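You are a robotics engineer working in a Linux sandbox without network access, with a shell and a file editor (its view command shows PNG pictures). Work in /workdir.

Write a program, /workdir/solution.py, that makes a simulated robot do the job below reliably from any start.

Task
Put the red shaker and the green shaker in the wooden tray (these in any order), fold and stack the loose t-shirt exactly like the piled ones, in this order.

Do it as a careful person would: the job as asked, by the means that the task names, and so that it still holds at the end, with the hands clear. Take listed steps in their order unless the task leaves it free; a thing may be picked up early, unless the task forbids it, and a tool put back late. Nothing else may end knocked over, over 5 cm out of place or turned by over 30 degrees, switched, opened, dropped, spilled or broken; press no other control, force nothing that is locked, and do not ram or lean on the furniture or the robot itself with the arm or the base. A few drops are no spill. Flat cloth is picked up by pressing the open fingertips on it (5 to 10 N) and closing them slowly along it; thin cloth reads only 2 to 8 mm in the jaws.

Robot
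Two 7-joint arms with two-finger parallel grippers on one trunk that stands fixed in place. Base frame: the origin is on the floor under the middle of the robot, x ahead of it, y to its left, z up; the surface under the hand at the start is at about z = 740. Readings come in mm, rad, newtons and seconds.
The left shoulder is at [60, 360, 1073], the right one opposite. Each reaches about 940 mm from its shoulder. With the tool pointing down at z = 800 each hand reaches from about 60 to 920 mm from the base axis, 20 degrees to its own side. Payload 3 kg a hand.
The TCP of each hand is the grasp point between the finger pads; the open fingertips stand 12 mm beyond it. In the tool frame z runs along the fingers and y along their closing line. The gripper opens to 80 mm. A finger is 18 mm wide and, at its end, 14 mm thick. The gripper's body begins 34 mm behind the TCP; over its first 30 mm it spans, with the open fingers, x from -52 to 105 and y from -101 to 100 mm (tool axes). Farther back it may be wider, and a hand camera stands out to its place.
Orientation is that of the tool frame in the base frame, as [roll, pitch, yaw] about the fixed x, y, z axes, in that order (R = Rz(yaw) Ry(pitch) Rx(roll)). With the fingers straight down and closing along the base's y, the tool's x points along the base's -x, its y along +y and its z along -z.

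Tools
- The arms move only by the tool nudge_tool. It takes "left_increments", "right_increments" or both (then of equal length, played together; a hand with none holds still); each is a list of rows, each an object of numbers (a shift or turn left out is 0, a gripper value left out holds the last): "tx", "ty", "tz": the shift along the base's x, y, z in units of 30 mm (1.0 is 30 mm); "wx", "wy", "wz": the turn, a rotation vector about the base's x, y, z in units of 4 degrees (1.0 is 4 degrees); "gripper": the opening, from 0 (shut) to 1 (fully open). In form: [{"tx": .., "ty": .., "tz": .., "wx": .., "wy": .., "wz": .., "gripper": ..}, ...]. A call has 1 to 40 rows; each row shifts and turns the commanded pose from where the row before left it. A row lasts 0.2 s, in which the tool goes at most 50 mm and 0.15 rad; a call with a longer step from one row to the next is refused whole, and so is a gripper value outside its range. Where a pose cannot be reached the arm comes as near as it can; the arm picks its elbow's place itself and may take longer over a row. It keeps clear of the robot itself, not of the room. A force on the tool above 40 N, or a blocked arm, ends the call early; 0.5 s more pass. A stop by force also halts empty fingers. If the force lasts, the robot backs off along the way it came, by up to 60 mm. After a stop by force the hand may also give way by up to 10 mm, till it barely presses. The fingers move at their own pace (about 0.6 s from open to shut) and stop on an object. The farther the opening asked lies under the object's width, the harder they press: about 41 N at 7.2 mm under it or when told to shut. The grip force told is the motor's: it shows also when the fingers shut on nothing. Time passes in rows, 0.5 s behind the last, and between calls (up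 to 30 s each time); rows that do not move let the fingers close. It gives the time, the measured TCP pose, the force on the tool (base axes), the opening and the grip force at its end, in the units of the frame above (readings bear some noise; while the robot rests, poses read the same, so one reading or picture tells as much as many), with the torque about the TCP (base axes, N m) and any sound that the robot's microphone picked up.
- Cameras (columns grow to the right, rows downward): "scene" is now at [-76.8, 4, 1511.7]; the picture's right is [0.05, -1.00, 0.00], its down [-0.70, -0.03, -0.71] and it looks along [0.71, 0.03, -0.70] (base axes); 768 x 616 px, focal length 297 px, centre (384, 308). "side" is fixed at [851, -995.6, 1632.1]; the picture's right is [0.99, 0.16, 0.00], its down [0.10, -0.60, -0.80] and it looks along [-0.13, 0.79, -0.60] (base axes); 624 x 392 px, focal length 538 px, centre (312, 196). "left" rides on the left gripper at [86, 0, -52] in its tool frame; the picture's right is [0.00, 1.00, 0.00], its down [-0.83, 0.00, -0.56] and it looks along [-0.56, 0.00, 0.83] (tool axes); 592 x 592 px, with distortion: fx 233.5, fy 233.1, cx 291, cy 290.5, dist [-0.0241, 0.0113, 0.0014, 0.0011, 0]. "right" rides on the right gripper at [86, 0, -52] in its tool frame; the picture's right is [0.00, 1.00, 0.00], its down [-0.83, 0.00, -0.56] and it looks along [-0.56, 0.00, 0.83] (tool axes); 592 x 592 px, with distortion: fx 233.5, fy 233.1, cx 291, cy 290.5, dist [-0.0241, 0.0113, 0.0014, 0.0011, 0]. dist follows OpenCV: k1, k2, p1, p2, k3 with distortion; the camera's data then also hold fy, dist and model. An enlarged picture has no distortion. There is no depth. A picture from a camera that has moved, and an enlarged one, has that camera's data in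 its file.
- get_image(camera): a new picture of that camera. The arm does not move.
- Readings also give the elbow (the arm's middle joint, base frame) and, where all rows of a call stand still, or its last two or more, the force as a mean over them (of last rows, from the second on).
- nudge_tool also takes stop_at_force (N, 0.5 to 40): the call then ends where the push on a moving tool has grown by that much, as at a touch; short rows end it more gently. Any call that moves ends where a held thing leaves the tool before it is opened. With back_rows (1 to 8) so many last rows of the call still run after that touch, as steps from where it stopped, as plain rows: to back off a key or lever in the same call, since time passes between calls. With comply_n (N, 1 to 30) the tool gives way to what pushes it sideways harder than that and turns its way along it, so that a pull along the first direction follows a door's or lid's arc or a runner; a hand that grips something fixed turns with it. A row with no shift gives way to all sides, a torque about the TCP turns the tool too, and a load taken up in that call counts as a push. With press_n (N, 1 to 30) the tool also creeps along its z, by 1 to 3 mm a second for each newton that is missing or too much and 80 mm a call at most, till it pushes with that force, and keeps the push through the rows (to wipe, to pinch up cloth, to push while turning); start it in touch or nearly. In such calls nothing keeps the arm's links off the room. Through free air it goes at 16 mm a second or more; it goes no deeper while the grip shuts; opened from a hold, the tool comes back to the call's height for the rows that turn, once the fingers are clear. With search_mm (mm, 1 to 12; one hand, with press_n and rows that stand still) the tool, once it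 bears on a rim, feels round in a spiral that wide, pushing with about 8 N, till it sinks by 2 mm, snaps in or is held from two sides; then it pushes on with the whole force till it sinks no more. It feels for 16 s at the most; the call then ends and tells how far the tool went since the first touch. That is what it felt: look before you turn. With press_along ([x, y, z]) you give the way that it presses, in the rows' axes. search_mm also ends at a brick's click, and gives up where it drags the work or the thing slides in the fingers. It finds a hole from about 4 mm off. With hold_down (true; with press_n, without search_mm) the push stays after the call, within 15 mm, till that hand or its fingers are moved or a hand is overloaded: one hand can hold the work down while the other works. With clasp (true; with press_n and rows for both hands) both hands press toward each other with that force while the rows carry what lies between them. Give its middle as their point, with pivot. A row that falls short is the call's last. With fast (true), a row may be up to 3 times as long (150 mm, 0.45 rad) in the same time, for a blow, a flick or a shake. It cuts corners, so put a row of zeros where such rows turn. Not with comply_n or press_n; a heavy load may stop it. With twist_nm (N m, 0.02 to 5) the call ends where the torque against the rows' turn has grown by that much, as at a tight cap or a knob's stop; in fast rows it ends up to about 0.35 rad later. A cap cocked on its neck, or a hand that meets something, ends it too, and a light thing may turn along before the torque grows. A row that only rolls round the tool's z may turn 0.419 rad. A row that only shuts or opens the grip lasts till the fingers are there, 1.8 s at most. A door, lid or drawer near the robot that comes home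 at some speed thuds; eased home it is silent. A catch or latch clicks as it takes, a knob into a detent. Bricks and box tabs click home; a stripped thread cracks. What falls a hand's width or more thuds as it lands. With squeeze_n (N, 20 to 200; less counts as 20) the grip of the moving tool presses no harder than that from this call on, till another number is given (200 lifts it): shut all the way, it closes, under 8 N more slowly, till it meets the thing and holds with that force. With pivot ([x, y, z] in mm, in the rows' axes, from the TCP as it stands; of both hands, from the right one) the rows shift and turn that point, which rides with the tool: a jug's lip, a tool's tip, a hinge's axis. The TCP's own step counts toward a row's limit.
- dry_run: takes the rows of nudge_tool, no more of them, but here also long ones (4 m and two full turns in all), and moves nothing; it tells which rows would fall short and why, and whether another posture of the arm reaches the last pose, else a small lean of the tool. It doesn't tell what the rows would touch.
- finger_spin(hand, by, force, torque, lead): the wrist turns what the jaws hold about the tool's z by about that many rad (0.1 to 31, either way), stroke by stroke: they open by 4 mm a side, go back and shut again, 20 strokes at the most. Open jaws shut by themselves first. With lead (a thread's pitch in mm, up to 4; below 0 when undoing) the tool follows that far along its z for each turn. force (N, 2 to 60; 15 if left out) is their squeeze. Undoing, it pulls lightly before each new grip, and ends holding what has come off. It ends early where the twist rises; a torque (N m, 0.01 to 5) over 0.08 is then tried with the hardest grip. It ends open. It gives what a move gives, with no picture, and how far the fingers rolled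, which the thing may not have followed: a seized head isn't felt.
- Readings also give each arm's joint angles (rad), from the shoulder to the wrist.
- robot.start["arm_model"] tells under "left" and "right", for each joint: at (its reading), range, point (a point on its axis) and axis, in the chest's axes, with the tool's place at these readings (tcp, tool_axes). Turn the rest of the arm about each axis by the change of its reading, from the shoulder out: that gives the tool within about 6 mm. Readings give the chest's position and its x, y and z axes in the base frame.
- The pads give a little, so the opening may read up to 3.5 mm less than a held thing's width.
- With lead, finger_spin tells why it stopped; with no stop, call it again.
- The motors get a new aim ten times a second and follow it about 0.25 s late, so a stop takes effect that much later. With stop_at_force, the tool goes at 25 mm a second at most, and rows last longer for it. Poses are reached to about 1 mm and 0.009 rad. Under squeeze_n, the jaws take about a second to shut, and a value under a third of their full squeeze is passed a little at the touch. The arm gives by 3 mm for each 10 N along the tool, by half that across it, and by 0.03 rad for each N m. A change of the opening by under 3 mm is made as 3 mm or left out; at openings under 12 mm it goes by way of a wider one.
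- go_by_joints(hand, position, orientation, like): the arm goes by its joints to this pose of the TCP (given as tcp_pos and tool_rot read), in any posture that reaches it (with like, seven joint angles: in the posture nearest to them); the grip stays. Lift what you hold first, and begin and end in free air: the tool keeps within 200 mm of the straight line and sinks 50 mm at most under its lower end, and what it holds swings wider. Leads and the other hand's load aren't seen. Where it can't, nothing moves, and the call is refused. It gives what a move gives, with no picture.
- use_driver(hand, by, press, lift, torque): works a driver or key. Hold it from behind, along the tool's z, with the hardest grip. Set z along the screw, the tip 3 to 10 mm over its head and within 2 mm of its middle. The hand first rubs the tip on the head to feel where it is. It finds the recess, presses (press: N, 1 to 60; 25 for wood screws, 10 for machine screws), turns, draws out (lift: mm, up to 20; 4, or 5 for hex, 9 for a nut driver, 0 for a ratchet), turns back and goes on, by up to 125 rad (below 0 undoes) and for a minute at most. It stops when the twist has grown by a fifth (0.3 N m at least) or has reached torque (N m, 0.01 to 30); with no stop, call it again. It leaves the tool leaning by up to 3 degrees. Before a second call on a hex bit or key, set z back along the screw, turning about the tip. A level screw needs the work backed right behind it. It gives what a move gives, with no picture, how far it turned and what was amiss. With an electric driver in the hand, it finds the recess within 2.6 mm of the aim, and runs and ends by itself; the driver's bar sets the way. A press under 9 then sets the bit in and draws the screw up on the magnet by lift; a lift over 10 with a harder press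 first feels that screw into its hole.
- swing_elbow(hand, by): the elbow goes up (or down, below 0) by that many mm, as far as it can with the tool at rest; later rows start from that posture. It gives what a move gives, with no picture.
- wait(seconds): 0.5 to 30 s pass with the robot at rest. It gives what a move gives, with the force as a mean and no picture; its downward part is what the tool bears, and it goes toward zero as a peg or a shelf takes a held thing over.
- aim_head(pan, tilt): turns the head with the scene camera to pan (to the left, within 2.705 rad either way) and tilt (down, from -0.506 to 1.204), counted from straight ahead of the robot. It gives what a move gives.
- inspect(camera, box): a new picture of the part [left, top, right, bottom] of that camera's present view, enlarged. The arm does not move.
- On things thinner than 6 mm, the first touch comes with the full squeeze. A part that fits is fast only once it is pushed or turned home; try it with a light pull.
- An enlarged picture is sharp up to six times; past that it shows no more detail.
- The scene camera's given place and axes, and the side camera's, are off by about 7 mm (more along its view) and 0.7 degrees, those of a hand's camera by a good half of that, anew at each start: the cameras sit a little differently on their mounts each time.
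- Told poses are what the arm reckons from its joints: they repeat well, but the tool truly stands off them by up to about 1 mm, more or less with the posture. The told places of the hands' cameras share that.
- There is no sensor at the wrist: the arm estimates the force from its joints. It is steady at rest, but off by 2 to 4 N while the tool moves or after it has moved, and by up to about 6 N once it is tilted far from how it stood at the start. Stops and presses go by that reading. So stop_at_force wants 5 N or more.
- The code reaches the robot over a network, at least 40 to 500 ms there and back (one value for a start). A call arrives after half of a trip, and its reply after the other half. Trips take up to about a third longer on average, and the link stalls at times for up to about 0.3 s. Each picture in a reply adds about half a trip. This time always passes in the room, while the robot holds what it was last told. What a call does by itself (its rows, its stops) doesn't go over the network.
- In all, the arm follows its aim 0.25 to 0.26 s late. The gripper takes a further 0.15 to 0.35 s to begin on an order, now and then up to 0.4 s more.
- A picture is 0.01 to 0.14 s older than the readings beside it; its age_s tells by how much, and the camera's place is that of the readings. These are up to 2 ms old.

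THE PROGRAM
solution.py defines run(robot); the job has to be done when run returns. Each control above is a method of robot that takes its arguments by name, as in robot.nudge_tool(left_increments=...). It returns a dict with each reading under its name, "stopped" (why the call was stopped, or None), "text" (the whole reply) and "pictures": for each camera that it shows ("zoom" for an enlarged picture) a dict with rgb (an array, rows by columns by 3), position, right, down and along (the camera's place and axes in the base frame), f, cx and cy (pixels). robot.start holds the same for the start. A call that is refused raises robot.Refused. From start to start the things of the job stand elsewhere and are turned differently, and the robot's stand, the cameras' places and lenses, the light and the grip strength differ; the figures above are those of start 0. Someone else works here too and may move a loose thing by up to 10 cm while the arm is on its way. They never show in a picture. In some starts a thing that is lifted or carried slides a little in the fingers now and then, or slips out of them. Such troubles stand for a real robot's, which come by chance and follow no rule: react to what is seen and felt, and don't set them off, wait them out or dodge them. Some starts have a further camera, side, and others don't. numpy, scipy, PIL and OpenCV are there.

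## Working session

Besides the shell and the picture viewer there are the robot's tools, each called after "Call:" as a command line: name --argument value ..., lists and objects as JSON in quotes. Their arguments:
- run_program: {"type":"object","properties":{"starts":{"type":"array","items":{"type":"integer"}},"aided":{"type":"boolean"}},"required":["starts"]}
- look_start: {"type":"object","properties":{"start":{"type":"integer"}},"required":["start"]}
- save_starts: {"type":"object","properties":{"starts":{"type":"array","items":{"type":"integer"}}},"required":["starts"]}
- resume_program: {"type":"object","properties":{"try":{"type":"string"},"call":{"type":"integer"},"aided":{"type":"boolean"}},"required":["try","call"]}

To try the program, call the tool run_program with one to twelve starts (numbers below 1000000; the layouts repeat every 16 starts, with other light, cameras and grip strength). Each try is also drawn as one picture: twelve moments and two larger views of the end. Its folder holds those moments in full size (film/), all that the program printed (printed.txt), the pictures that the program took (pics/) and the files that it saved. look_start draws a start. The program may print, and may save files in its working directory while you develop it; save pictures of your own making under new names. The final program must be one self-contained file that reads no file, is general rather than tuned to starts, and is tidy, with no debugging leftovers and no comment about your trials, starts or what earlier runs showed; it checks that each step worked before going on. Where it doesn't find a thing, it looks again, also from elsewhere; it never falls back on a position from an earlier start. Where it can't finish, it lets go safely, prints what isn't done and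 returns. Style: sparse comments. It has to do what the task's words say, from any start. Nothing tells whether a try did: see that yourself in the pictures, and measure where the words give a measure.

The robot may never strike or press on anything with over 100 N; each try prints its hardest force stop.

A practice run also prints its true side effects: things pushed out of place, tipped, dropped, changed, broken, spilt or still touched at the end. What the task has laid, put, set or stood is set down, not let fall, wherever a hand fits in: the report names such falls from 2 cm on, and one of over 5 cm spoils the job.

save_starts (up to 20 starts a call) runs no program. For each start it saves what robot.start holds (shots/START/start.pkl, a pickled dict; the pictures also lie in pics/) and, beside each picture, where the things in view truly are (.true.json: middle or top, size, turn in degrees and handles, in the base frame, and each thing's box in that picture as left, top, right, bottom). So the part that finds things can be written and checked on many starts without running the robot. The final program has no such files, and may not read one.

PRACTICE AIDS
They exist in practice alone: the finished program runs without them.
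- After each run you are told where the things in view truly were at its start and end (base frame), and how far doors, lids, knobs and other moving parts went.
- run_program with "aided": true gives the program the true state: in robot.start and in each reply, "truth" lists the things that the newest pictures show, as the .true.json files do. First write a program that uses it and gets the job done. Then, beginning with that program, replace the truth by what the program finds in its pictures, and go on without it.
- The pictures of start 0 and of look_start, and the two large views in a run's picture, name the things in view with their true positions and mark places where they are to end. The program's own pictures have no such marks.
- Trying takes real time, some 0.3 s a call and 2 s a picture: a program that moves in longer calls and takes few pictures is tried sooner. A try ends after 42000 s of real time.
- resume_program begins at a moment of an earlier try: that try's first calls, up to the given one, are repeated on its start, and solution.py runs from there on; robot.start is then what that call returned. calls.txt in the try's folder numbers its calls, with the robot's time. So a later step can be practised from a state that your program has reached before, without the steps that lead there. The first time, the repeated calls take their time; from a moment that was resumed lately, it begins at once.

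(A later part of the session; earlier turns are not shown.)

```bash
cd /workdir && ls && wc -l src/* solution.py && cat dev/e9.py && cat dev/xlib.py | head -80
```

```text
__pycache__
dev
pics
runs
shots
solution.py
src
start0
tmp
   108 src/a2_calib.py
   344 src/a_core.py
   109 src/b_shakers.py
   265 src/c_bench.py
   171 src/d_shape.py
   192 src/e_cloth.py
   247 src/f_shirt.py
    31 src/z_dev.py
  1507 solution.py
  2974 total
import traceback
VARIANTS = {0: {}, 3: dict(low=80, drag=70), 4: dict(opening=20, opening2=26, opening3=30, bite=9), 5: dict(low=150, drag=30, bite=18, opening3=44),
            6: dict(tension=14, apex=35, drag2=40, drag3=25), 15: dict(speed=100, opening=32, opening2=40, edge=26)}
def finale(step):
    b = step.bench
    b.park(); b.overview(); c = step.cloth.pile.centre
    top_view(step, c, 'right')
    b.arms.picture('scene', b.head_view.box_round([[*(c + 170 * d), b.table + 30] for d in COMPASS]))
    if 'side' in b.arms.robot.start['pictures']:
        p = b.arms.picture('side'); b.arms.picture('side', p.box_round([[*(c + 170 * d), b.table + 30] for d in COMPASS]))
    log([t for t in b.arms.state.get('truth') or [] if 'shirt' in t['name']])
def run(robot):
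    step = None
    try:
        b, tray = prelude(robot)
        V.update(rounds=6); V.update(VARIANTS.get(which(robot), {}))
        log('variant', V)
        step = ShirtStep(b, tray)
        step.run()
        log('done')
    except Exception as e:
        log(traceback.format_exc()); print(repr(e))
    if step: finale(step)
STARTS = {486.5: 0, 631.1: 1, 561.1: 2, 508.8: 3, 485.2: 4, 528.0: 5, 455.9: 6, 583.8: 7, 521.6: 8, 497.6: 9, 583.0: 10, 507.4: 11, 594.5: 12, 523.9: 13, 486.1: 14, 622.7: 15}
def which(robot):
    x = robot.start['left_tcp_pos'][0]
    return STARTS[min(STARTS, key=lambda k: abs(k - x))]
def tshirt(arms):
    for t in arms.state.get('truth') or []:
        if t['name'] == 'yellow t-shirt':
            return dict(zip('ABCDN', np.array(t['own_corners'] + [t['neck']], float)))
def prelude(robot, shakers=True):
    b = Bench(robot)
    b.survey()
    for h in HANDS: b.feel_table(h)
    log(b.touch)
    step = ShakerStep(b)
    try: log('left over', step.run())
    except Exception as e: log('shakers failed', repr(e))
    return b, step.tray
```

```bash
cd /workdir && cat src/e_cloth.py
```

```text
# ---------------------------------------------------------------- handling cloth

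class Cloth:
    """Looks at the shirt, pinches it, carries it and lets it go. A point is x, y and a height above the table."""

    def __init__(self, bench, tray):
        self.bench, self.arms, self.tray = bench, bench.arms, tray
        self.line, self.twist = 0.0, {}
        bench.park()
        picture = bench.overview()
        self.pile = self.measure_pile(picture)
        self.right, self.left = self.measure_room(picture)
        self.grid = Grid((bench.front + 2, self.right - 150), (bench.back + 20, self.left + 60), 2.0)

    def measure_pile(self, picture):
        bench, arms = self.bench, self.arms
        blob, _ = bench.garments(picture)
        if blob is None:
            raise Trouble('the pile was not found')
        hand = min(HANDS, key=lambda h: np.linalg.norm(blob.centre - arms.shoulder[h][:2]))
        arms.play({hand: pose(blob.centre + [40, 0], bench.table + 350), 'grip': {hand: FULL_OPENING}}, {'rows': 1})
        above = self.patch_at(arms.picture(hand), blob.centre)
        if above is None:
            raise Trouble('the pile was not seen from above')
        return Pile([blob, above], bench.table)

    def patch_at(self, picture, xy):
        blobs = [b for b in picture.blobs(picture.colour('yellow'), self.bench.table + 35, 100)
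                 if b.area > 18000 and np.linalg.norm(b.centre - xy) < 140]
        return min(blobs, key=lambda b: np.linalg.norm(b.centre - xy), default=None)

    def measure_room(self, picture):
        """From where to where along y the table is free beside the pile."""
        bench = self.bench
        bench.map_table(picture)
        grid = bench.grid
        cloth = ndimage.binary_dilation(grid.sample(picture, picture.colour('yellow'), bench.table) > 0.5, iterations=15)
        x, y = grid.xy[:, 0, 0], grid.xy[0, :, 1]
        taken = (~(bench.bare | cloth))[(x > bench.front + 40) & (x < bench.front + 320)].mean(0) > 0.1
        right = self.pile.outline()[:, 1].max()
        return right, y[taken & (y > right + 560)].min(initial=right + 750)

    def shadow(self, picture, thing, height, level):
        box = [(a, b, z) for a, b in (thing.half + 16) * [[1, 1], [1, -1], [-1, 1], [-1, -1]] for z in (0, height)]
        seen = picture.onto_level(placed(box, thing.centre, thing.angle, self.bench.table), level)
        return self.grid.fill(cv2.convexHull(seen.astype(np.float32))[:, 0])

    def head_picture(self):
        corners = [[*self.grid.xy[i, j], self.bench.table] for i in (0, -1) for j in (0, -1)]
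        corners += [[*xy, self.bench.table] for xy in self.pile.centre + 190 * COMPASS]
        return self.arms.picture('scene', self.bench.head_view.box_round(corners))

    def covered(self, picture, level):
        mask = self.grid.sample(picture, picture.colour('yellow') | picture.colour('red'), level) > 0.5
        mask &= ~self.shadow(picture, self.pile, self.pile.height + 5, level)
        mask &= ~self.shadow(picture, self.tray, TRAY_HEIGHT + 15, level)
        return tidied(mask)

    def look(self, thickness=6.0, park=True):
        if park:
            self.bench.park()
        picture, level = self.head_picture(), self.bench.table + thickness / 2
        if park:
            self.pile.follow(self.patch_at(picture, self.pile.centre))
        return Silhouette(self.grid, self.covered(picture, level), self.grid.sample(picture, picture.colour('red'), level) > 0.5)

    def look_hanging(self):
        """The silhouette in the upright plane through both hands."""
        (x, right), left, top = self.tip('right'), self.tip('left')[1], self.arms.aim['left'][2]
        grid = Grid((self.bench.table + 4, right - 70), (top + 30, left + 110), 2.0)
        corners = [[x, grid.xy[i, j, 1], grid.xy[i, j, 0]] for i in (0, -1) for j in (0, -1)]
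        picture = self.arms.picture('scene', self.bench.head_view.box_round(corners)).upright()
        yellow, red = (grid.sample(picture, picture.colour(c), -x) > 0.5 for c in ('yellow', 'red'))
        return Silhouette(grid, tidied(yellow | red), red)

    def footprint(self, shape):
        """The silhouette without what only seems covered, behind high folds."""
        bench, arms = self.bench, self.arms
        yaw = arms.bearing('left', shape.centre) - 0.95 * math.pi
        arms.travel('left', bench.leant('left', pose(shape.centre, bench.table + 300, yaw)))
        arms.play({'grip': {'left': FULL_OPENING}})
        picture = arms.picture('left')
        usable = np.ones(picture.light.shape)
        usable[int(picture.centre[1] + 0.22 * picture.focal[1]):] = 0
        bare = ~self.covered(picture, bench.table + 3) & (self.grid.sample(picture, usable, bench.table + 3) > 0.99)
        return Silhouette(self.grid, ndimage.binary_opening(shape.mask & ~bare, iterations=2), np.zeros_like(bare))

    def at(self, hand, point, yaw, lean):
        """The pose with the fingertips at a point."""
        p = pose(point, self.bench.touch[hand] + point[2], yaw, lean)
        along = rotation(p).apply([0, 0, 1])
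        p[:3] -= FINGERTIP * (along + [0, 0, 1]) - [0, 0, 6 * math.hypot(*along[:2])]
        return p

    def tip(self, hand):
        p = self.arms.aim[hand]
        return p[:2] + FINGERTIP * rotation(p).apply([0, 0, 1])[:2]

    def hits(self, p):
        hull = p[:3] + rotation(p).apply(HAND_HULL)
        floor = np.where(hull[:, 0] > self.bench.front - 15, 8.0, -100.0)
        for thing, height in ((self.pile, self.pile.height + 7), (self.tray, TRAY_HEIGHT + 20)):
            floor[(np.abs(relative(hull, thing.centre, thing.angle)) < thing.half + 12).all(1)] = height
        floor[hull[:, 1] > self.left] = 130
        floor[hull[:, 0] > self.bench.back] = 170
        return bool((hull[:, 2] < self.bench.table + floor).any())

    def carrying(self, hand, point, yaw, lean=np.zeros(2)):
        """The pose for holding cloth at a point, leant outward as far as the reach asks and the room allows."""
        outward, p = heading(self.arms.bearing(hand, point)), self.at(hand, point, yaw, lean)
        for more in np.arange(0.05, 0.9, 0.05):
            further = self.at(hand, point, yaw, lean + more * outward)
            if self.arms.slack(hand, p) >= 12 or self.hits(further) or np.linalg.norm(further[4:]) > 0.95:
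                break
            p = further
        return p

    def touching(self, hand, xy, yaw, least=0.0, turns=(0.0, 0.2, -0.2, 0.4, -0.4)):
        """A pose with both fingertips on the table, leant by at least so much towards the yaw; None if there is none."""
        outward = heading(self.arms.bearing(hand, xy))
        options = [(abs(turn) + 0.7 * abs(lean - least) + 3 * askew, turn, lean, askew)
                   for turn in turns for lean in np.arange(-0.6, 0.61, 0.05) for askew in (0.0, 0.08)
                   if lean > least - 0.01 or not least]
        for _, turn, lean, askew in sorted(options):
            across = leftward(heading(yaw + turn))
            p = self.at(hand, [*xy, 0.0], yaw + turn,
                        lean * heading(yaw + turn) + askew * np.sign(across @ outward) * across)
            if self.arms.slack(hand, p) >= 8 and not self.hits(p):
                return p
        return None

    def pair_poses(self, sites, spread=0.0):
        """Poses for pinching at two places, with the fingers closing across the line between them."""
        line = math.pi / 2 + wrap(angle_of(sites['left'] - sites['right']) - math.pi / 2)
        poses = {h: self.touching(h, sites[h], line - math.pi * (h == 'left'), spread) for h in HANDS}
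        return poses if -0.45 < line < 3.0 and all(p is not None for p in poses.values()) else None

    def pinch(self, poses, opening, thickness=None):
        """Presses the open fingers on the cloth and shuts them; gives whether they hold it."""
        arms = self.arms

        def above(height):
            return {h: shifted(p, z=height) for h, p in poses.items()}

        for h, p in poses.items():
            arms.travel(h, shifted(p, (0, 110 * SIDE[h] * (len(poses) - 1)), 160))
        way = [{**above(90), 'grip': dict.fromkeys(poses, opening)}]
        if thickness is None:
            arms.play(*way, above(35))
            arms.play(above(-4), stop_at_force=6)
        else:
            arms.play(*way, above(thickness + 25), {**above(thickness + 1), 'speed': 60})
        if any(np.linalg.norm(arms.measured(h, 0.0)[:2] - p[:2]) > 7 for h, p in poses.items()):
            return False
        log('down', hs(arms, *poses))  # DEV
        arms.play({**{h: arms.aim[h] for h in poses}, 'rows': V.get('settle', 4)}, {'grip': dict.fromkeys(poses, 0)}, {'rows': 1},
                  press_n=V.get('press', 7), squeeze_n=V.get('squeeze', 60))
        log('shut', hs(arms, *poses), 'dz', [round(arms.aim[h][2] - p[2], 1) for h, p in poses.items()])  # DEV
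        return self.holds(poses)

    def holds(self, hands=HANDS):
        return all(0.15 < self.arms.opening(h) < 25 for h in hands)

    def join(self):
        """From here on the hands turn with the line between them."""
        self.line = math.pi / 2 + wrap(angle_of(self.tip('left') - self.tip('right')) - math.pi / 2)
        self.twist = {h: self.arms.aim[h][3] - self.line for h in HANDS}

    def both(self, points, line, **more):
        """The step that takes both hands to these points. Close together, they lean away from each other."""
        spread = np.interp(math.dist(points['left'][:2], points['right'][:2]), [190, 280], [0.33, 0.0])
        step = {}
        for h in HANDS:
            aside = abs(math.cos(line)) * np.interp(points[h][2], [10, 50], [0.0, 0.8])
            lean = -SIDE[h] * spread * (heading(line) + [0.0, aside])
            step[h] = self.carrying(h, points[h], line + self.twist[h], lean)
        return {**step, **more}

    def level(self, middle, line, span, height, **more):
        return self.both({h: [*(middle + SIDE[h] * span / 2 * heading(line)), height] for h in HANDS}, line, **more)

    def reaches(self, step):
        return all(self.arms.slack(h, step[h]) >= 6 for h in HANDS if h in step)

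    def let_go(self, sweep=np.zeros(2), opening=30, hands=HANDS):
        """Opens the fingers and wipes the pinched pleat over in that direction."""
        arms = self.arms
        arms.play({'grip': dict.fromkeys(hands, opening)}, {'rows': 1},
                  {**{h: shifted(arms.aim[h], sweep, 2) for h in hands}, 'speed': 80},
                  {**{h: shifted(arms.aim[h], 1.3 * sweep, 70) for h in hands}, 'speed': 180}, squeeze_n=200)
```

```bash
cd /workdir && cat src/f_shirt.py
```

```text
# ---------------------------------------------------------------- the shirt

HANG = 520.0
NORTH = math.pi / 2


class ShirtStep:
    """Spreads the shirt, lays it face up on both its sides, folds it in half and puts it on the pile."""

    def __init__(self, bench, tray):
        self.bench, self.arms, self.cloth = bench, bench.arms, Cloth(bench, tray)
        pile = self.cloth.pile
        self.width, self.length = 2 * pile.half[1] + 5, 2 * pile.half[0] + COLLAR_RISE + 12
        self.origin, self.angle, self.start = None, NORTH, 0.0
        log('pile', pile.centre, pile.angle, pile.half, pile.height, 'room', self.cloth.right, self.cloth.left, 'size', self.width, self.length)  # DEV

    def run(self):
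        for _ in range(V.get('rounds', 12)):
            shape = self.cloth.look()
            fit = fit_pattern(shape)
            show(fit, 'any')  # DEV
            as_left = self.origin is not None and math.dist(fit.origin, self.origin) < 90 and abs(wrap(fit.angle - self.angle)) < 0.4
            hold = self.side_hold(fit) if fit.score > (480 if as_left else 600) else None
            self.origin = None
            if hold is None:
                self.spread(shape, fit)
            elif self.lay_from_side(*hold) and self.fold_in_half() and self.stack():
                return
            self.put_down()
        raise Trouble('the t-shirt could not be folded')

    def put_down(self):
        """Lowers what a hand may still hold onto the free table and opens."""
        cloth, arms = self.cloth, self.arms
        holding = [h for h in HANDS if cloth.holds([h])]
        if any(arms.aim[h][2] > self.bench.table + 70 for h in holding):
            middle = np.array([self.bench.front + 180, (cloth.right + cloth.left) / 2 - 60])
            high = max(max(arms.aim[h][2] for h in holding) - self.bench.table, 150)
            for height in (high, 70):
                arms.play({**{h: self.bench.parked(h) for h in HANDS},
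                           **{h: cloth.carrying(h, [*(middle + [0, 110 * SIDE[h]]), height], -SIDE[h] * NORTH) for h in holding}})
        if min(arms.opening(h) for h in HANDS) < 25:
            cloth.let_go()

    def first_hold(self, shape, fit):
        """Where the left hand takes the shirt: by a shoulder if one shows, else by an end that stands out."""
        places = []
        if fit.score > 600:
            places = [(fit.site((392, k * 75)), heading(fit.angle)) for k in (1, -1) if fit.seen((415, k * 75), 40) > 0.7]
        shape = self.cloth.footprint(shape)
        tips = sorted(shape.tips(), key=lambda t: 0.4 * t[0][1] - np.linalg.norm(t[0] - shape.centre))
        log('tips', [t[0] for t in tips])  # DEV
        places += [(xy - 22 * way, way) for xy, way in tips] + [(shape.centre, heading(math.pi))]
        for xy, way in places:
            bearing = self.arms.bearing('left', xy)
            outward = way @ heading(bearing) > 0
            p = self.cloth.touching('left', xy, bearing - math.pi * outward, turns=(0.0, 0.2, 0.4))
            if p is not None:
                return p
        raise Trouble('the t-shirt is out of reach')

    def spread(self, shape, fit):
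        """Hangs the shirt from one hand, takes its lowest end with the other, pulls it taut and lays it out."""
        cloth, arms, bench = self.cloth, self.arms, self.bench
        if not cloth.pinch({'left': self.first_hold(shape, fit)}, 50):
            return
        x, y = bench.front + 170, cloth.right + 130
        while not cloth.reaches({'left': cloth.carrying('left', [x, y, HANG], -NORTH)}):
            y += 10
        travel = min(400.0, cloth.left - 130 - y)
        hand = np.array([x, y + travel, HANG + 20 - travel])
        stop = arms.play({'left': shifted(arms.aim['left'], z=50), 'speed': 130},
                         {'left': cloth.carrying('left', [x, y, HANG], -NORTH)}, {'rows': 2},
                         {'left': cloth.carrying('left', hand, -NORTH), 'speed': 200})
        if stop or not cloth.holds(['left']):
            return
        trail = cloth.look(park=False)
        ends = [(xy - 18 * way) for xy, way in trail.tips() if xy[1] < hand[1] - 90]
        ends.sort(key=lambda xy: -np.linalg.norm(xy - hand[:2]))
        log('ends', ends)  # DEV
        poses = [p for p in (cloth.touching('right', xy, NORTH) for xy in ends) if p is not None]
        if not poses or not cloth.pinch({'right': poses[0]}, 46, 5):
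            return
        lying = np.linalg.norm(cloth.tip('right') - hand[:2])
        cloth.twist = {'left': -math.pi, 'right': 0.0}
        middle = np.array([bench.front + 150, min((cloth.right + cloth.left) / 2, cloth.right + 345)])
        if arms.play(cloth.level(middle, NORTH, math.hypot(lying, hand[2]) - 10, 390)) or not cloth.holds():
            return
        arms.play(cloth.level(middle, NORTH, min(lying + hand[2] + 40, 510), 390), stop_at_force=5)
        span = 0.96 * np.linalg.norm(cloth.tip('left') - cloth.tip('right'))
        log('taut', span, lying, hand, hs(arms, *HANDS))  # DEV
        end = np.array([bench.front + 60, middle[1]])
        if cloth.holds() and not arms.play(self.hanging(end, span, 340, 30), {'rows': 2}, cloth.level(end, NORTH, span, 18, speed=200)):
            cloth.let_go(np.array([-10.0, 0.0]), 40)

    def hanging(self, end, span, height, drag):
        """The step to where a lay that ends here begins, as far out as the arms reach."""
        for ahead in np.arange(min(height + drag, self.bench.back - 40 - end[0]), 0, -10):
            step = self.cloth.level(end + [ahead, 0], NORTH, span, height)
            if self.cloth.reaches(step):
                return step
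        raise Trouble('the table is out of reach')

    def side_hold(self, fit):
        """Pinches on the fold line of one side, at the shoulder and at the hem; at the hem's corner if only that shows."""
        crease, options = self.width / 2 + V.get('crease', 0), []
        upper = 'left' if math.sin(fit.angle) > -0.2 else 'right'
        for k in (1, -1):
            seen = [fit.seen(np.multiply(q, (1, k)), r) for q, r in (((405, 95), 45), ((0, 105), 45), ((60, 155), 60))]
            log('side', k, np.array(seen))  # DEV
            clean = seen[1] > 0.75 and seen[2] > 0.6
            corner = fit.place(np.multiply(HEM, (1, k)))
            tips = [xy - 18 * way for xy, way in fit.shape.tips() if math.dist(xy, corner) < 100]
            if seen[0] < 0.65 or not (clean or tips):
                continue
            hem = fit.site((V.get('hem', 15), k * crease), 80) if clean else min(tips, key=lambda xy: math.dist(xy, corner))
            poses = self.cloth.pair_poses({upper: fit.site((shoulder_line(crease) - V.get('inset', 18), k * crease)), OTHER[upper]: hem})
            if poses:
                options.append((clean, k == -SIDE[upper], sum(seen), poses))
        if not options:
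            return None
        clean, _, _, poses = max(options, key=lambda o: o[:3])
        return poses, SIDE[upper], clean

    def lay_from_side(self, poses, collar, clean):
        """Lifts the shirt on a fold line, so that this side hangs behind the body. If it then hangs well with the
        print in front, lays it on its other side too and gives True; else lays it out for the next try."""
        cloth, arms, half = self.cloth, self.arms, self.width / 2
        opening = V.get('opening', 26)
        if not cloth.pinch(poses, opening, 4):
            return False
        cloth.join()
        tips = {h: cloth.tip(h) for h in HANDS}
        middle, span = (tips['left'] + tips['right']) / 2, math.dist(*tips.values())
        y = max(cloth.right + 80, min(-90.0, cloth.left - 500)) + 215 - 10 * collar
        second = max(self.bench.front + 45, 470.0)
        flat = second - self.width - V.get('loop', 8)
        depth = half + SLEEVE[1] - opening / 2 + (0 if clean else 15)
        above = np.array([flat + depth + 25 + V.get('drag', 50), y])
        if arms.play(cloth.level(middle, cloth.line, span + 2, 50, speed=140),
                     cloth.level((middle + above) / 2, (cloth.line + NORTH) / 2, span + 2, 0.8 * depth),
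                     cloth.level(above, NORTH, span + 2, depth + 25), {'rows': 1}):
            return False
        taut = span + V.get('tension', 10) if clean else max(span + 12, 385)
        arms.play(cloth.level(above, NORTH, taut, depth + 25, speed=12), {'rows': 2}, stop_at_force=7)
        log('stretched', span, '->', math.dist(cloth.tip('left'), cloth.tip('right')), hs(arms, *HANDS))  # DEV
        span = math.dist(cloth.tip('left'), cloth.tip('right')) - 1
        if not cloth.holds():
            return False
        shape = cloth.look_hanging()
        hem = y - collar * (span / 2 + 15)
        top = self.bench.table + depth + 25
        fit = Fit(shape, (top + opening / 2 - half, hem), collar * NORTH, one_side_folded(-collar * half))
        show(fit, 'hanging')  # DEV
        log('hanging', 'clean', clean, 'print', len(shape.printed), shape.printed.mean(0) - [top, hem] if len(shape.printed) else '', 'holds', fit.local([[top, cloth.tip(h)[1]] for h in HANDS]).tolist(), 'beyond', fit.beyond.max())  # DEV
        self.angle = collar * NORTH
        if clean and len(shape.printed):
            low = V.get('low', 120)
            way = [(flat + 0.62 * low, low), (flat + self.width - 25, self.width - 35), (second + 5, self.width - V.get('apex', 22)),
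                   (second + 0.55 * self.width, 0.45 * self.width + 5), (second + self.width - 5, V.get('rest', 12))]
            if arms.play(*[cloth.level(np.array([x, y]), NORTH, span, z, speed=V.get('speed', 150)) for x, z in way]):
                return False
            log('laid', hs(arms, *HANDS))  # DEV
            cloth.let_go(np.array([V.get('sweep', 22.0), 0.0]))
            self.origin = np.array([second + half, hem])
            return True
        end = np.array([self.bench.front + 20 + opening / 2, y])
        if not arms.play(self.hanging(end, span, depth + 25, 30), {'rows': 2}, cloth.level(end, NORTH, span, 9, speed=200)):
            cloth.let_go(np.array([-22.0, 0.0]))
            self.origin = np.array([end[0] - opening / 2 + half, hem])
        return False

    def refit(self, start, thickness, name):
        """Finds the partly folded shirt near where it was left."""
        shape, outline = self.cloth.look(thickness), folded_pattern(self.width / 2, -self.width / 2, start)
        middle = placed(resampled(outline)[0], self.origin, self.angle).mean(0)
        origins = [self.origin + shift * (shape.points.mean(0) - middle) for shift in (0, 1)]
        fit = max((Fit(shape, origin, self.angle + turn, outline) for origin in origins for turn in (-0.1, 0, 0.1)),
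                  key=lambda f: f.score)
        self.origin, self.angle = fit.origin, fit.angle
        show(fit, name)  # DEV
        log('widths', [(a, round(fit.edge(1, -1, a, a + 50)), round(fit.edge(1, 1, a, a + 50))) for a in range(int(start) + 10, 350, 55) if np.isfinite(fit.edge(1, -1, a, a + 50) + fit.edge(1, 1, a, a + 50))], 'print', fit.local(shape.printed.mean(0)) if len(shape.printed) else None, 'beyond', fit.beyond.max())  # DEV
        top_view(self, shape.centre)  # DEV
        return fit

    def fold_in_half(self):
        """Lifts the strip across its middle and lays it down with the collar's half on top."""
        cloth, arms = self.cloth, self.arms
        fit = self.refit(0.0, 16, 'strip')
        self.start = NECK[0] - self.length - V.get('half', 10)
        edges = [fit.edge(1, k, self.start - 30, self.start + 30) - k * V.get('edge', 18) for k in (1, -1)]
        if not abs(edges[0] - edges[1] + 36 - self.width) < 50:
            return False
        sites = sorted((fit.place((self.start, e)) for e in edges), key=lambda xy: xy[0])
        poses = cloth.pair_poses(dict(zip(('right', 'left'), sites)), V.get('spread', 0.35))
        if not poses or not cloth.pinch(poses, V.get('opening2', 32), 7):
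            return False
        cloth.join()
        tips = {h: cloth.tip(h) for h in HANDS}
        middle, span = (tips['left'] + tips['right']) / 2, math.dist(*tips.values()) + V.get('tension2', 4)
        line = cloth.line + 0.2
        way, high = heading(fit.angle + 0.2), self.length + 25
        centre = [self.bench.front + 150, min(max(60.0, cloth.right + 240), cloth.left - 200)]
        end = centre - self.length / 2 * way
        if arms.play(cloth.level(middle, cloth.line, span, 50, speed=120), cloth.level(middle, cloth.line, span, high, speed=150),
                     cloth.level(end + (high + V.get('drag2', 15)) * way, line, span, high, speed=180), {'rows': 2}) or not cloth.holds():
            return False
        snap(self.bench, True)  # DEV
        if arms.play(cloth.level(end, line, span, V.get('rest2', 16), speed=130)):
            return False
        log('halved', hs(arms, *HANDS))  # DEV
        cloth.let_go(-V.get('sweep', 22.0) * way)
        self.origin, self.angle = end - (self.start + 15) * way, fit.angle + 0.2
        return True

    def stack(self):
        cloth, arms, pile = self.cloth, self.arms, self.cloth.pile
        fit = self.refit(self.start + 8, 26, 'packet')
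        edge = fit.edge(0, -1, -40, 40)
        across = np.mean([fit.edge(1, k, self.start + 30, self.start + 120) for k in (1, -1)])
        log('fold edge', edge, across)  # DEV
        if np.isnan(edge + across):
            return False
        p = cloth.touching('right', fit.place((edge + V.get('bite', 12), across)), wrap(fit.angle) + NORTH, turns=(0.0,))
        if p is None or not cloth.pinch({'right': p}, V.get('opening3', 40), 10):
            return False
        self.carry_to_pile(NECK[0] - edge)
        return True

    def carry_to_pile(self, length):
        cloth, arms, pile = self.cloth, self.arms, self.cloth.pile
        way, yaw, here = heading(pile.angle), pile.angle + NORTH, cloth.tip('right')
        end = pile.centre + (COLLAR_RISE / 2 - length / 2 + V.get('final', 12)) * way
        high = pile.height + length + 15
        begin = end + (length + 10 + V.get('drag3', 0)) * way
        p, back = arms.aim['right'], heading(arms.aim['right'][3] - NORTH)
        if arms.play({'right': cloth.carrying('right', [*(here + 40 * back), 60], p[3]), 'speed': 120},
                     {'right': cloth.carrying('right', [*(here + 150 * back), high], p[3]), 'speed': 160},
                     {'right': cloth.carrying('right', [*begin, high], yaw), 'speed': 150}, {'rows': 3}) or not cloth.holds(['right']):
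            return False
        log('over pile', hs(arms, 'right')); snap(self.bench, True)  # DEV
        arms.play({'right': cloth.carrying('right', [*end, pile.height + V.get('rest3', 14)], yaw), 'speed': 120})
        log('on pile', end, hs(arms, 'right'))  # DEV
        cloth.let_go(-V.get('sweep', 22.0) * way, 34, ['right'])
        return True
```

```bash
cd /workdir && cat src/a_core.py src/z_dev.py
```

```text
"""Puts two egg shakers in a tray, then spreads, folds and stacks a t-shirt."""
import copy
import math
import re
import pickle, time  # DEV

import cv2
import numpy as np
from scipy import ndimage, optimize, spatial
from scipy.spatial.transform import Rotation

HANDS = ('left', 'right')
SIDE = {'left': 1.0, 'right': -1.0}
OTHER = {'left': 'right', 'right': 'left'}
FINGERTIP = 12.0
FULL_OPENING = 80.0
ROW_TIME, ROW_SHIFT, ROW_TURN = 0.2, 48.0, 0.145
ARM_LENGTH, HAND_LENGTH, WRIST_OFFSET = 719.0, 207.0, 88.0
COMPASS = np.array([(math.cos(a), math.sin(a)) for a in np.linspace(0, 2 * math.pi, 48, endpoint=False)])
HAND_HULL = np.array([(x, y, z) for x in (-52, 45) for y in (-101, -50, 0, 50, 101) for z in (-34, -110)]
                     + [(x, y, z) for x, z in ((85, -34), (108, -50), (108, -80)) for y in (-25, 25)]
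                     + [(x, y, -280) for x in (-60, 60) for y in (-60, 60)], float)


class Trouble(Exception):
    """A step did not work out."""


def unit(v):
    v = np.asarray(v, float)
    return v / max(np.linalg.norm(v), 1e-9)


def heading(angle):
    return np.array([math.cos(angle), math.sin(angle)])


def angle_of(v):
    return math.atan2(v[1], v[0])


def leftward(v):
    return np.array([-v[1], v[0]])


def wrap(angle, period=2 * math.pi):
    return (angle + period / 2) % period - period / 2


def pose(xy, z, yaw=0.0, lean=(0.0, 0.0)):
    """Fingers down, closing along y turned by yaw, then leant so that they point towards lean (rad)."""
    return np.array([xy[0], xy[1], z, yaw, lean[0], lean[1]], float)


def shifted(p, xy=(0.0, 0.0), z=0.0):
    return p + np.array([xy[0], xy[1], z, 0.0, 0.0, 0.0])


def rotation(p):
    return (Rotation.from_rotvec([p[5], -p[4], 0.0]) * Rotation.from_euler('z', p[3])
            * Rotation.from_euler('y', math.pi))


# ---------------------------------------------------------------- arms

class Arms:
    """Plays paths of poses on both arms and keeps track of what they were told."""

    def __init__(self, robot):
        self.robot = robot
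        self.state = dict(robot.start)
        chest = np.array(self.state['chest position'])
        self.shoulder = {h: chest + np.array(robot.start['arm_model'][h]['point'][0]) for h in HANDS}
        self.aim = {h: self.measured(h, 0.0) for h in HANDS}
        self.mounts = {}

    def note(self, reply):
        self.state.update(reply)
        return reply

    def opening(self, hand):
        return self.state[hand + '_opening']

    def force(self, hand):
        return np.array(self.state[hand + '_wrist_force'])

    def measured(self, hand, near_yaw):
        turn = Rotation.from_euler('xyz', self.state[hand + '_tool_rot'])
        along = turn.apply([0, 0, 1])
        lean = unit(along[:2]) * math.acos(np.clip(-along[2], -1, 1))
        upright = Rotation.from_rotvec([lean[1], -lean[0], 0.0]).inv() * turn
        yaw = near_yaw + wrap(angle_of(upright.apply([-1, 0, 0])) - near_yaw)
        tcp = self.state[hand + '_tcp_pos']
        return pose(tcp, tcp[2], yaw, lean)

    def bearing(self, hand, xy):
        return angle_of(np.asarray(xy[:2]) - self.shoulder[hand][:2])

    def slack(self, hand, p):
        """By how many mm the arm is longer than it needs to be for this pose."""
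        along = rotation(p).apply([0, 0, 1])
        back = self.shoulder[hand] - (p[:3] - HAND_LENGTH * along)
        wrist = back - WRIST_OFFSET * unit(back - (back @ along) * along)
        return ARM_LENGTH - np.linalg.norm(wrist)

    def yaw_near(self, hand, xy, yaw, wanted, period=math.pi):
        """The yaw equal to the given one (modulo period) that the wrist allows, nearest to the wanted."""
        middle = self.bearing(hand, xy) - SIDE[hand] * 0.785
        options = [middle + wrap(yaw - middle, period) + k * period for k in (-1, 0, 1)]
        return min(options, key=lambda y: abs(y - wanted) + 100 * max(0.0, abs(y - middle) - 2.6))

    def plan(self, steps):
        """Cuts steps into steps of one row. A step holds poses under 'left' and 'right',
        openings (mm) under 'grip', and a 'speed' or a number of 'rows'."""
        now = {h: self.aim[h] for h in HANDS if any(h in s or h in s.get('grip', ()) for s in steps)}
        path = []
        for step in steps:
            goal = {h: step.get(h, p) for h, p in now.items()}
            shift = max(np.linalg.norm(goal[h][:3] - p[:3]) for h, p in now.items())
            per_row = min(ROW_SHIFT, step.get('speed', math.inf) * ROW_TIME)
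            count = max(step.get('rows', 1), math.ceil(shift / per_row - 1e-6))
            count = max(count, math.ceil(max(np.abs(goal[h] - p)[3:].max() for h, p in now.items()) / ROW_TURN - 1e-6))
            while max(self.row_turn(p, goal[h], count) for h, p in now.items()) > ROW_TURN + 0.003:
                count += 1
            for k in range(1, count + 1):
                path.append({h: p + (goal[h] - p) * k / count for h, p in now.items()})
            path[-count]['grip'] = step.get('grip', {})
            now = goal
        return path

    def rows(self, path):
        rows = {}
        for hand in (h for h in HANDS if h in path[0]):
            poses = [self.aim[hand]] + [step[hand] for step in path]
            rows[hand + '_increments'] = [self.row(a, b) for a, b in zip(poses, poses[1:])]
            for row, step in zip(rows[hand + '_increments'], path):
                if hand in step.get('grip', ()):
                    row['gripper'] = min(1.0, step['grip'][hand] / FULL_OPENING)
        return rows

    def feasible(self, *steps):
        try:
            text = self.robot.dry_run(**self.rows(self.plan(steps)[:40]))['text']
        except self.robot.Refused:
            return False
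        log('dry', text[:300])  # DEV
        return 'short by' not in text

    def arrived(self, hand, p, within=5.0):
        found = self.measured(hand, p[3])
        return np.linalg.norm(found[:3] - p[:3]) < within and np.abs(found[3:] - p[3:]).max() < within / 50

    def play(self, *steps, **options):
        """Gives the reason if the robot stopped on the way. Past a row that falls short, it goes on."""
        path = self.plan(steps)
        while path:
            lead = self.plan(path[:1])
            part = (lead + path[1:])[:40]
            reply = self.note(self.robot.nudge_tool(**self.rows(part), **options))
            short = re.search(r'as far as the arm can: rows? (\d+)', reply['text'])
            done = min(int(short.group(1)), len(part)) if short else len(part)
            for hand in (h for h in HANDS if h in part[0]):
                told = part[done - 1][hand]
                if short or reply['stopped'] or np.abs(told - self.measured(hand, told[3]))[:3].max() > 6: log(hand, 'told', told, 'off', self.measured(hand, told[3]) - told, (reply['stopped'] or '')[:110], [l[60:] for l in reply['text'].split('\n') if 'reach' in l and hand in l[:6]])  # DEV
                astray = short or reply['stopped'] or 'press_n' in options
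                self.aim[hand] = self.measured(hand, told[3]) if astray else told
            if reply['stopped']:
                return reply['stopped']
            path = path[max(1, done - len(lead) + 1):]
        return None

    def posture(self, hand, p):
        """Roughly the joint angles for a pose with the elbow straight up."""
        bearing, reach = self.bearing(hand, p), np.linalg.norm(p[:2] - self.shoulder[hand][:2])
        return np.array([-SIDE[hand] * bearing, np.interp(reach, [360, 800], [-0.6, 0.8]), 0.0,
                         np.interp(reach, [360, 560, 800], [2.5, 2.1, 1.0]), 0.0, 1.1, SIDE[hand] * (p[3] - bearing)])

    def travel(self, hand, p):
        """Goes to a pose in free air by the joints, which leaves them room for the moves that follow."""
        try:
            self.note(self.robot.go_by_joints(hand=hand, position=p[:3].tolist(), like=self.posture(hand, p).tolist(),
                                              orientation=rotation(p).as_euler('xyz').tolist()))
        except self.robot.Refused as e:
            log('travel refused', hand, p, e)  # DEV
            self.play({hand: p})
            return
        log('travel', hand, p, np.array(self.state[hand + '_joint angles']), self.state['stopped'] or '', self.measured(hand, p[3]) - p)  # DEV
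        self.aim[hand] = p if self.arrived(hand, p, 3) else self.measured(hand, p[3])

    @staticmethod
    def row(a, b):
        turn = np.degrees((rotation(b) * rotation(a).inv()).as_rotvec()) / 4
        values = [*((b[:3] - a[:3]) / 30), *turn]
        return {k: float(v) for k, v in zip(('tx', 'ty', 'tz', 'wx', 'wy', 'wz'), values) if abs(v) > 1e-7}

    @staticmethod
    def row_turn(a, b, count):
        turns = [rotation(a + (b - a) * k / count) for k in range(count + 1)]
        return max((q * p.inv()).magnitude() for p, q in zip(turns, turns[1:]))

    def picture(self, camera, box=None):
        if box is None:
            reply = self.robot.get_image(camera=camera)
        else:
            reply = self.robot.inspect(camera=camera, box=[int(round(v)) for v in box])
        data = self.note(reply)['pictures'][camera if box is None else 'zoom']
        keep(self, data, camera)  # DEV
        picture = Picture(data)
        if camera in self.mounts:
            picture.origin, picture.axes = picture.corrected(self.mounts[camera])
        return picture


# ---------------------------------------------------------------- pictures

class Picture:
    """A camera picture with its geometry and its colours, balanced on the grey things in it."""

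    def __init__(self, data):
        self.rgb = np.asarray(data['rgb'])
        self.origin = np.array(data['position'], float)
        self.axes = np.array([data['right'], data['down'], data['along']], float)
        self.focal = np.array([data['f'], data.get('fy', data['f'])], float)
        self.centre = np.array([data['cx'], data['cy']], float)
        self.dist = np.array(data.get('dist', [0.0] * 5), float)
        self.size = np.array(self.rgb.shape[1::-1])
        level = np.log(cv2.GaussianBlur(self.rgb.astype(np.float32), (0, 0), 0.8) + 6)
        warm, blueless = level[..., 0] - level[..., 1], level[..., 1] - level[..., 2]
        grey = (np.hypot(warm, blueless) < 0.22) & (self.rgb.max(2) < 235) & (self.rgb.min(2) > 30)
        if grey.sum() > 500:
            warm, blueless = warm - np.median(warm[grey]), blueless - np.median(blueless[grey])
        self.warm, self.blueless, self.light = warm, blueless, level.mean(2)

    def corrected(self, error):
        return self.origin + error[:3] @ self.axes, Rotation.from_rotvec(error[3:]).as_matrix() @ self.axes

    def upright(self):
        """The same picture in a frame in which a plane that faces the robot is level: x up, z towards the robot."""
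        turn, picture = np.array([[0, 0, -1], [0, 1, 0], [1, 0, 0]]), copy.copy(self)
        picture.origin, picture.axes = self.origin @ turn, self.axes @ turn
        return picture

    def colour(self, name):
        a, b = self.warm, self.blueless
        if name == 'red':
            return (a > 0.55) & (b < 0.5 * a - 0.05)
        if name == 'green':
            return (a < -0.25) & (b > 0.15)
        if name == 'yellow':
            glare = np.interp(self.rgb[..., 1], [190, 215, 238, 250], [0.33, 0.22, 0.2, 0.09])
            return (b - a > glare) & (a > -0.1) & (self.rgb[..., 2] < 228)
        if name == 'print':
            return (a > 0.33) & (b < a + 0.05)
        if name == 'brown':
            return (a > 0.16) & (a < 0.8) & (b > 0.04) & (b < 1.3 * a + 0.1)
        return np.hypot(a, b) < 0.17

    def bend(self, q):
        k1, k2, p1, p2, k3 = self.dist
        x, y = q[..., 0], q[..., 1]
        r = np.minimum(x * x + y * y, 4.0)
        return np.stack([x * k + 2 * p1 * x * y + p2 * (r + 2 * x * x),
                         y * k + p1 * (r + 2 * y * y) + 2 * p2 * x * y], -1)

    def project(self, points):
        local = (np.asarray(points, float) - self.origin) @ self.axes.T
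        return self.bend(local[..., :2] / np.maximum(local[..., 2:], 1e-3)) * self.focal + self.centre

    def rays(self, pixels):
        bent = (np.asarray(pixels, float) - self.centre) / self.focal
        q = bent.copy()
        for _ in range(5):
            q += bent - self.bend(q)
        return np.concatenate([q, np.ones_like(q[..., :1])], -1) @ self.axes

    def on_level(self, pixels, z):
        rays = self.rays(pixels)
        reach = (z - self.origin[2]) / np.minimum(rays[..., 2:], -1e-3)
        return self.origin[:2] + rays[..., :2] * reach

    def onto_level(self, points, z):
        """Where points in space seem to lie on the level z."""
        away = np.asarray(points, float) - self.origin
        return self.origin[:2] + away[..., :2] * (z - self.origin[2]) / away[..., 2:]

    def box_round(self, points):
        pixels = self.project(points)
        return [*np.clip(pixels.min(0), 0, self.size - 9), *np.clip(pixels.max(0), 8, self.size - 1)]

    def blobs(self, mask, z, least=20):
        """The outlines of a mask's patches, in the picture and on the level z."""
        mask = cv2.morphologyEx(mask.astype(np.uint8), cv2.MORPH_OPEN, np.ones((3, 3), np.uint8))
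        found = cv2.findContours(mask, cv2.RETR_EXTERNAL, cv2.CHAIN_APPROX_NONE)[0]
        return [Blob(self, c[:, 0], z) for c in found if cv2.contourArea(c) >= least]


class Blob:
    def __init__(self, picture, pixels, z):
        self.picture, self.pixels, self.z = picture, pixels, z
        self.outline = picture.on_level(pixels, z)
        points = self.outline.astype(np.float32)
        moments = cv2.moments(points)
        self.area = max(abs(moments['m00']), 1e-6)
        self.centre = np.array([moments['m10'], moments['m01']]) / (moments['m00'] or 1e-6)
        self.solidity = self.area / max(cv2.contourArea(cv2.convexHull(points)), 1e-6)
        self.whole = bool(pixels.min() > 0 and (pixels.max(0) < picture.size - 1).all())

    def filled(self):
        mask = np.zeros(self.picture.rgb.shape[:2], np.uint8)
        return cv2.fillPoly(mask, [self.pixels], 1)

    def share_inside(self, mask):
        hull = cv2.fillPoly(np.zeros(mask.shape, np.uint8), [cv2.convexHull(self.pixels)], 1)
        return mask[hull > 0].mean()

    def share_around(self, mask):
        inner = cv2.dilate(self.filled(), np.ones((7, 7), np.uint8))
        return mask[cv2.dilate(inner, np.ones((7, 7), np.uint8)) > inner].mean()

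    def misfit(self, points):
        """By how much the hull of points in space seems to stand out from the outline, all round."""
        return (self.picture.onto_level(points, self.z) @ COMPASS.T).max(0) - (self.outline @ COMPASS.T).max(0)

    def fit(self, model, guess):
        """Fits the hull of model(parameters) to the outline; gives them and the misfit."""
        result = optimize.least_squares(lambda v: self.misfit(model(v)), guess, loss='soft_l1', f_scale=1.5,
                                        max_nfev=40)
        return result.x, float(np.sqrt(np.mean(result.fun ** 2)))


def placed(local, xy, angle, z=0.0):
    """Points given along and across a direction, put at xy."""
    local = np.asarray(local, float)
    world = local.copy()
    world[..., :2] = xy + local[..., :1] * heading(angle) + local[..., 1:2] * leftward(heading(angle))
    world[..., 2:] += z
    return world


def relative(points, xy, angle):
    away = np.asarray(points, float)[..., :2] - xy
    return np.stack([away @ heading(angle), away @ leftward(heading(angle))], -1)

np.set_printoptions(precision=2, suppress=True, linewidth=200)  # DEV
LOG = []  # DEV
CLOCK = [None, time.time(), 0]  # DEV
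def log(*a):  # DEV
    t = CLOCK[0].state['t'] if CLOCK[0] else 0  # DEV
    with open('log.txt', 'a') as f: print('[%.1f|%d]' % (t, time.time() - CLOCK[1]), *a, file=f)  # DEV
def keep(arms, data, camera):  # DEV
    CLOCK[2] += 1  # DEV
    name = 'p%02d' % CLOCK[2]  # DEV
    cv2.imwrite(name + '.jpg', data['rgb'][..., ::-1], [cv2.IMWRITE_JPEG_QUALITY, 90])  # DEV
    pickle.dump((data, {k: v for k, v in arms.state.items() if k not in ('pictures', 'text', 'arm_model')}, camera, arms.mounts.get(camera)), open(name + '.pkl', 'wb'))  # DEV
    log(name, camera, truth_shirt(arms))  # DEV
def truth_shirt(arms):  # DEV
    for t in arms.state.get('truth') or []:  # DEV
        if t['name'] == 'yellow t-shirt': return {k: (np.array(v).astype(int).tolist() if k != 'lies_open' else v) for k, v in t.items() if k in ('own_corners', 'neck', 'lies_open', 'top_z')}  # DEV
V = {}  # DEV
def hs(arms, *hands):  # DEV
    return ' '.join('%s%s o%.1f f%.0f F%s' % (h[0], np.round(arms.state[h + '_tcp_pos']), arms.opening(h), arms.state[h + '_finger_force'], arms.force(h)) for h in hands)  # DEV
def snap(b, side=False):  # DEV
    a = b.arms  # DEV
    a.picture('scene', b.head_view.box_round([[*(b.middle + [dx, dy]), b.table + dz] for dx in (-230, 250) for dy in (-380, 400) for dz in (0, 330)]))  # DEV
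    if side and 'side' in a.robot.start['pictures']: a.picture('side')  # DEV
def show(fit, name):  # DEV
    pickle.dump((name, fit.place(fit.points), fit.matched, fit.shape.points, fit.score), open('p%02d.fit' % CLOCK[2], 'wb'))  # DEV
    log('fit', name, 'score %.0f' % fit.score, 'origin', fit.origin, 'angle %.0f' % math.degrees(fit.angle), 'matched %.2f' % fit.matched.mean(), 'area %.0f' % (fit.shape.area / 1000))  # DEV
def top_view(step, xy, hand=None):  # DEV
    b = step.bench; a = b.arms  # DEV
    hand = hand or min(HANDS, key=lambda h: np.linalg.norm(xy - a.shoulder[h][:2]))  # DEV
    w = a.bearing(hand, xy)  # DEV
    a.travel(hand, b.leant(hand, pose(xy - 70 * heading(w), b.table + 260, w, 0.5 * heading(w)) if 0 else pose(xy + 0 * heading(w), b.table + 290, w))); a.play({'grip': {hand: 80}})  # DEV
    a.picture(hand); a.travel(hand, b.parked(hand))  # DEV
```

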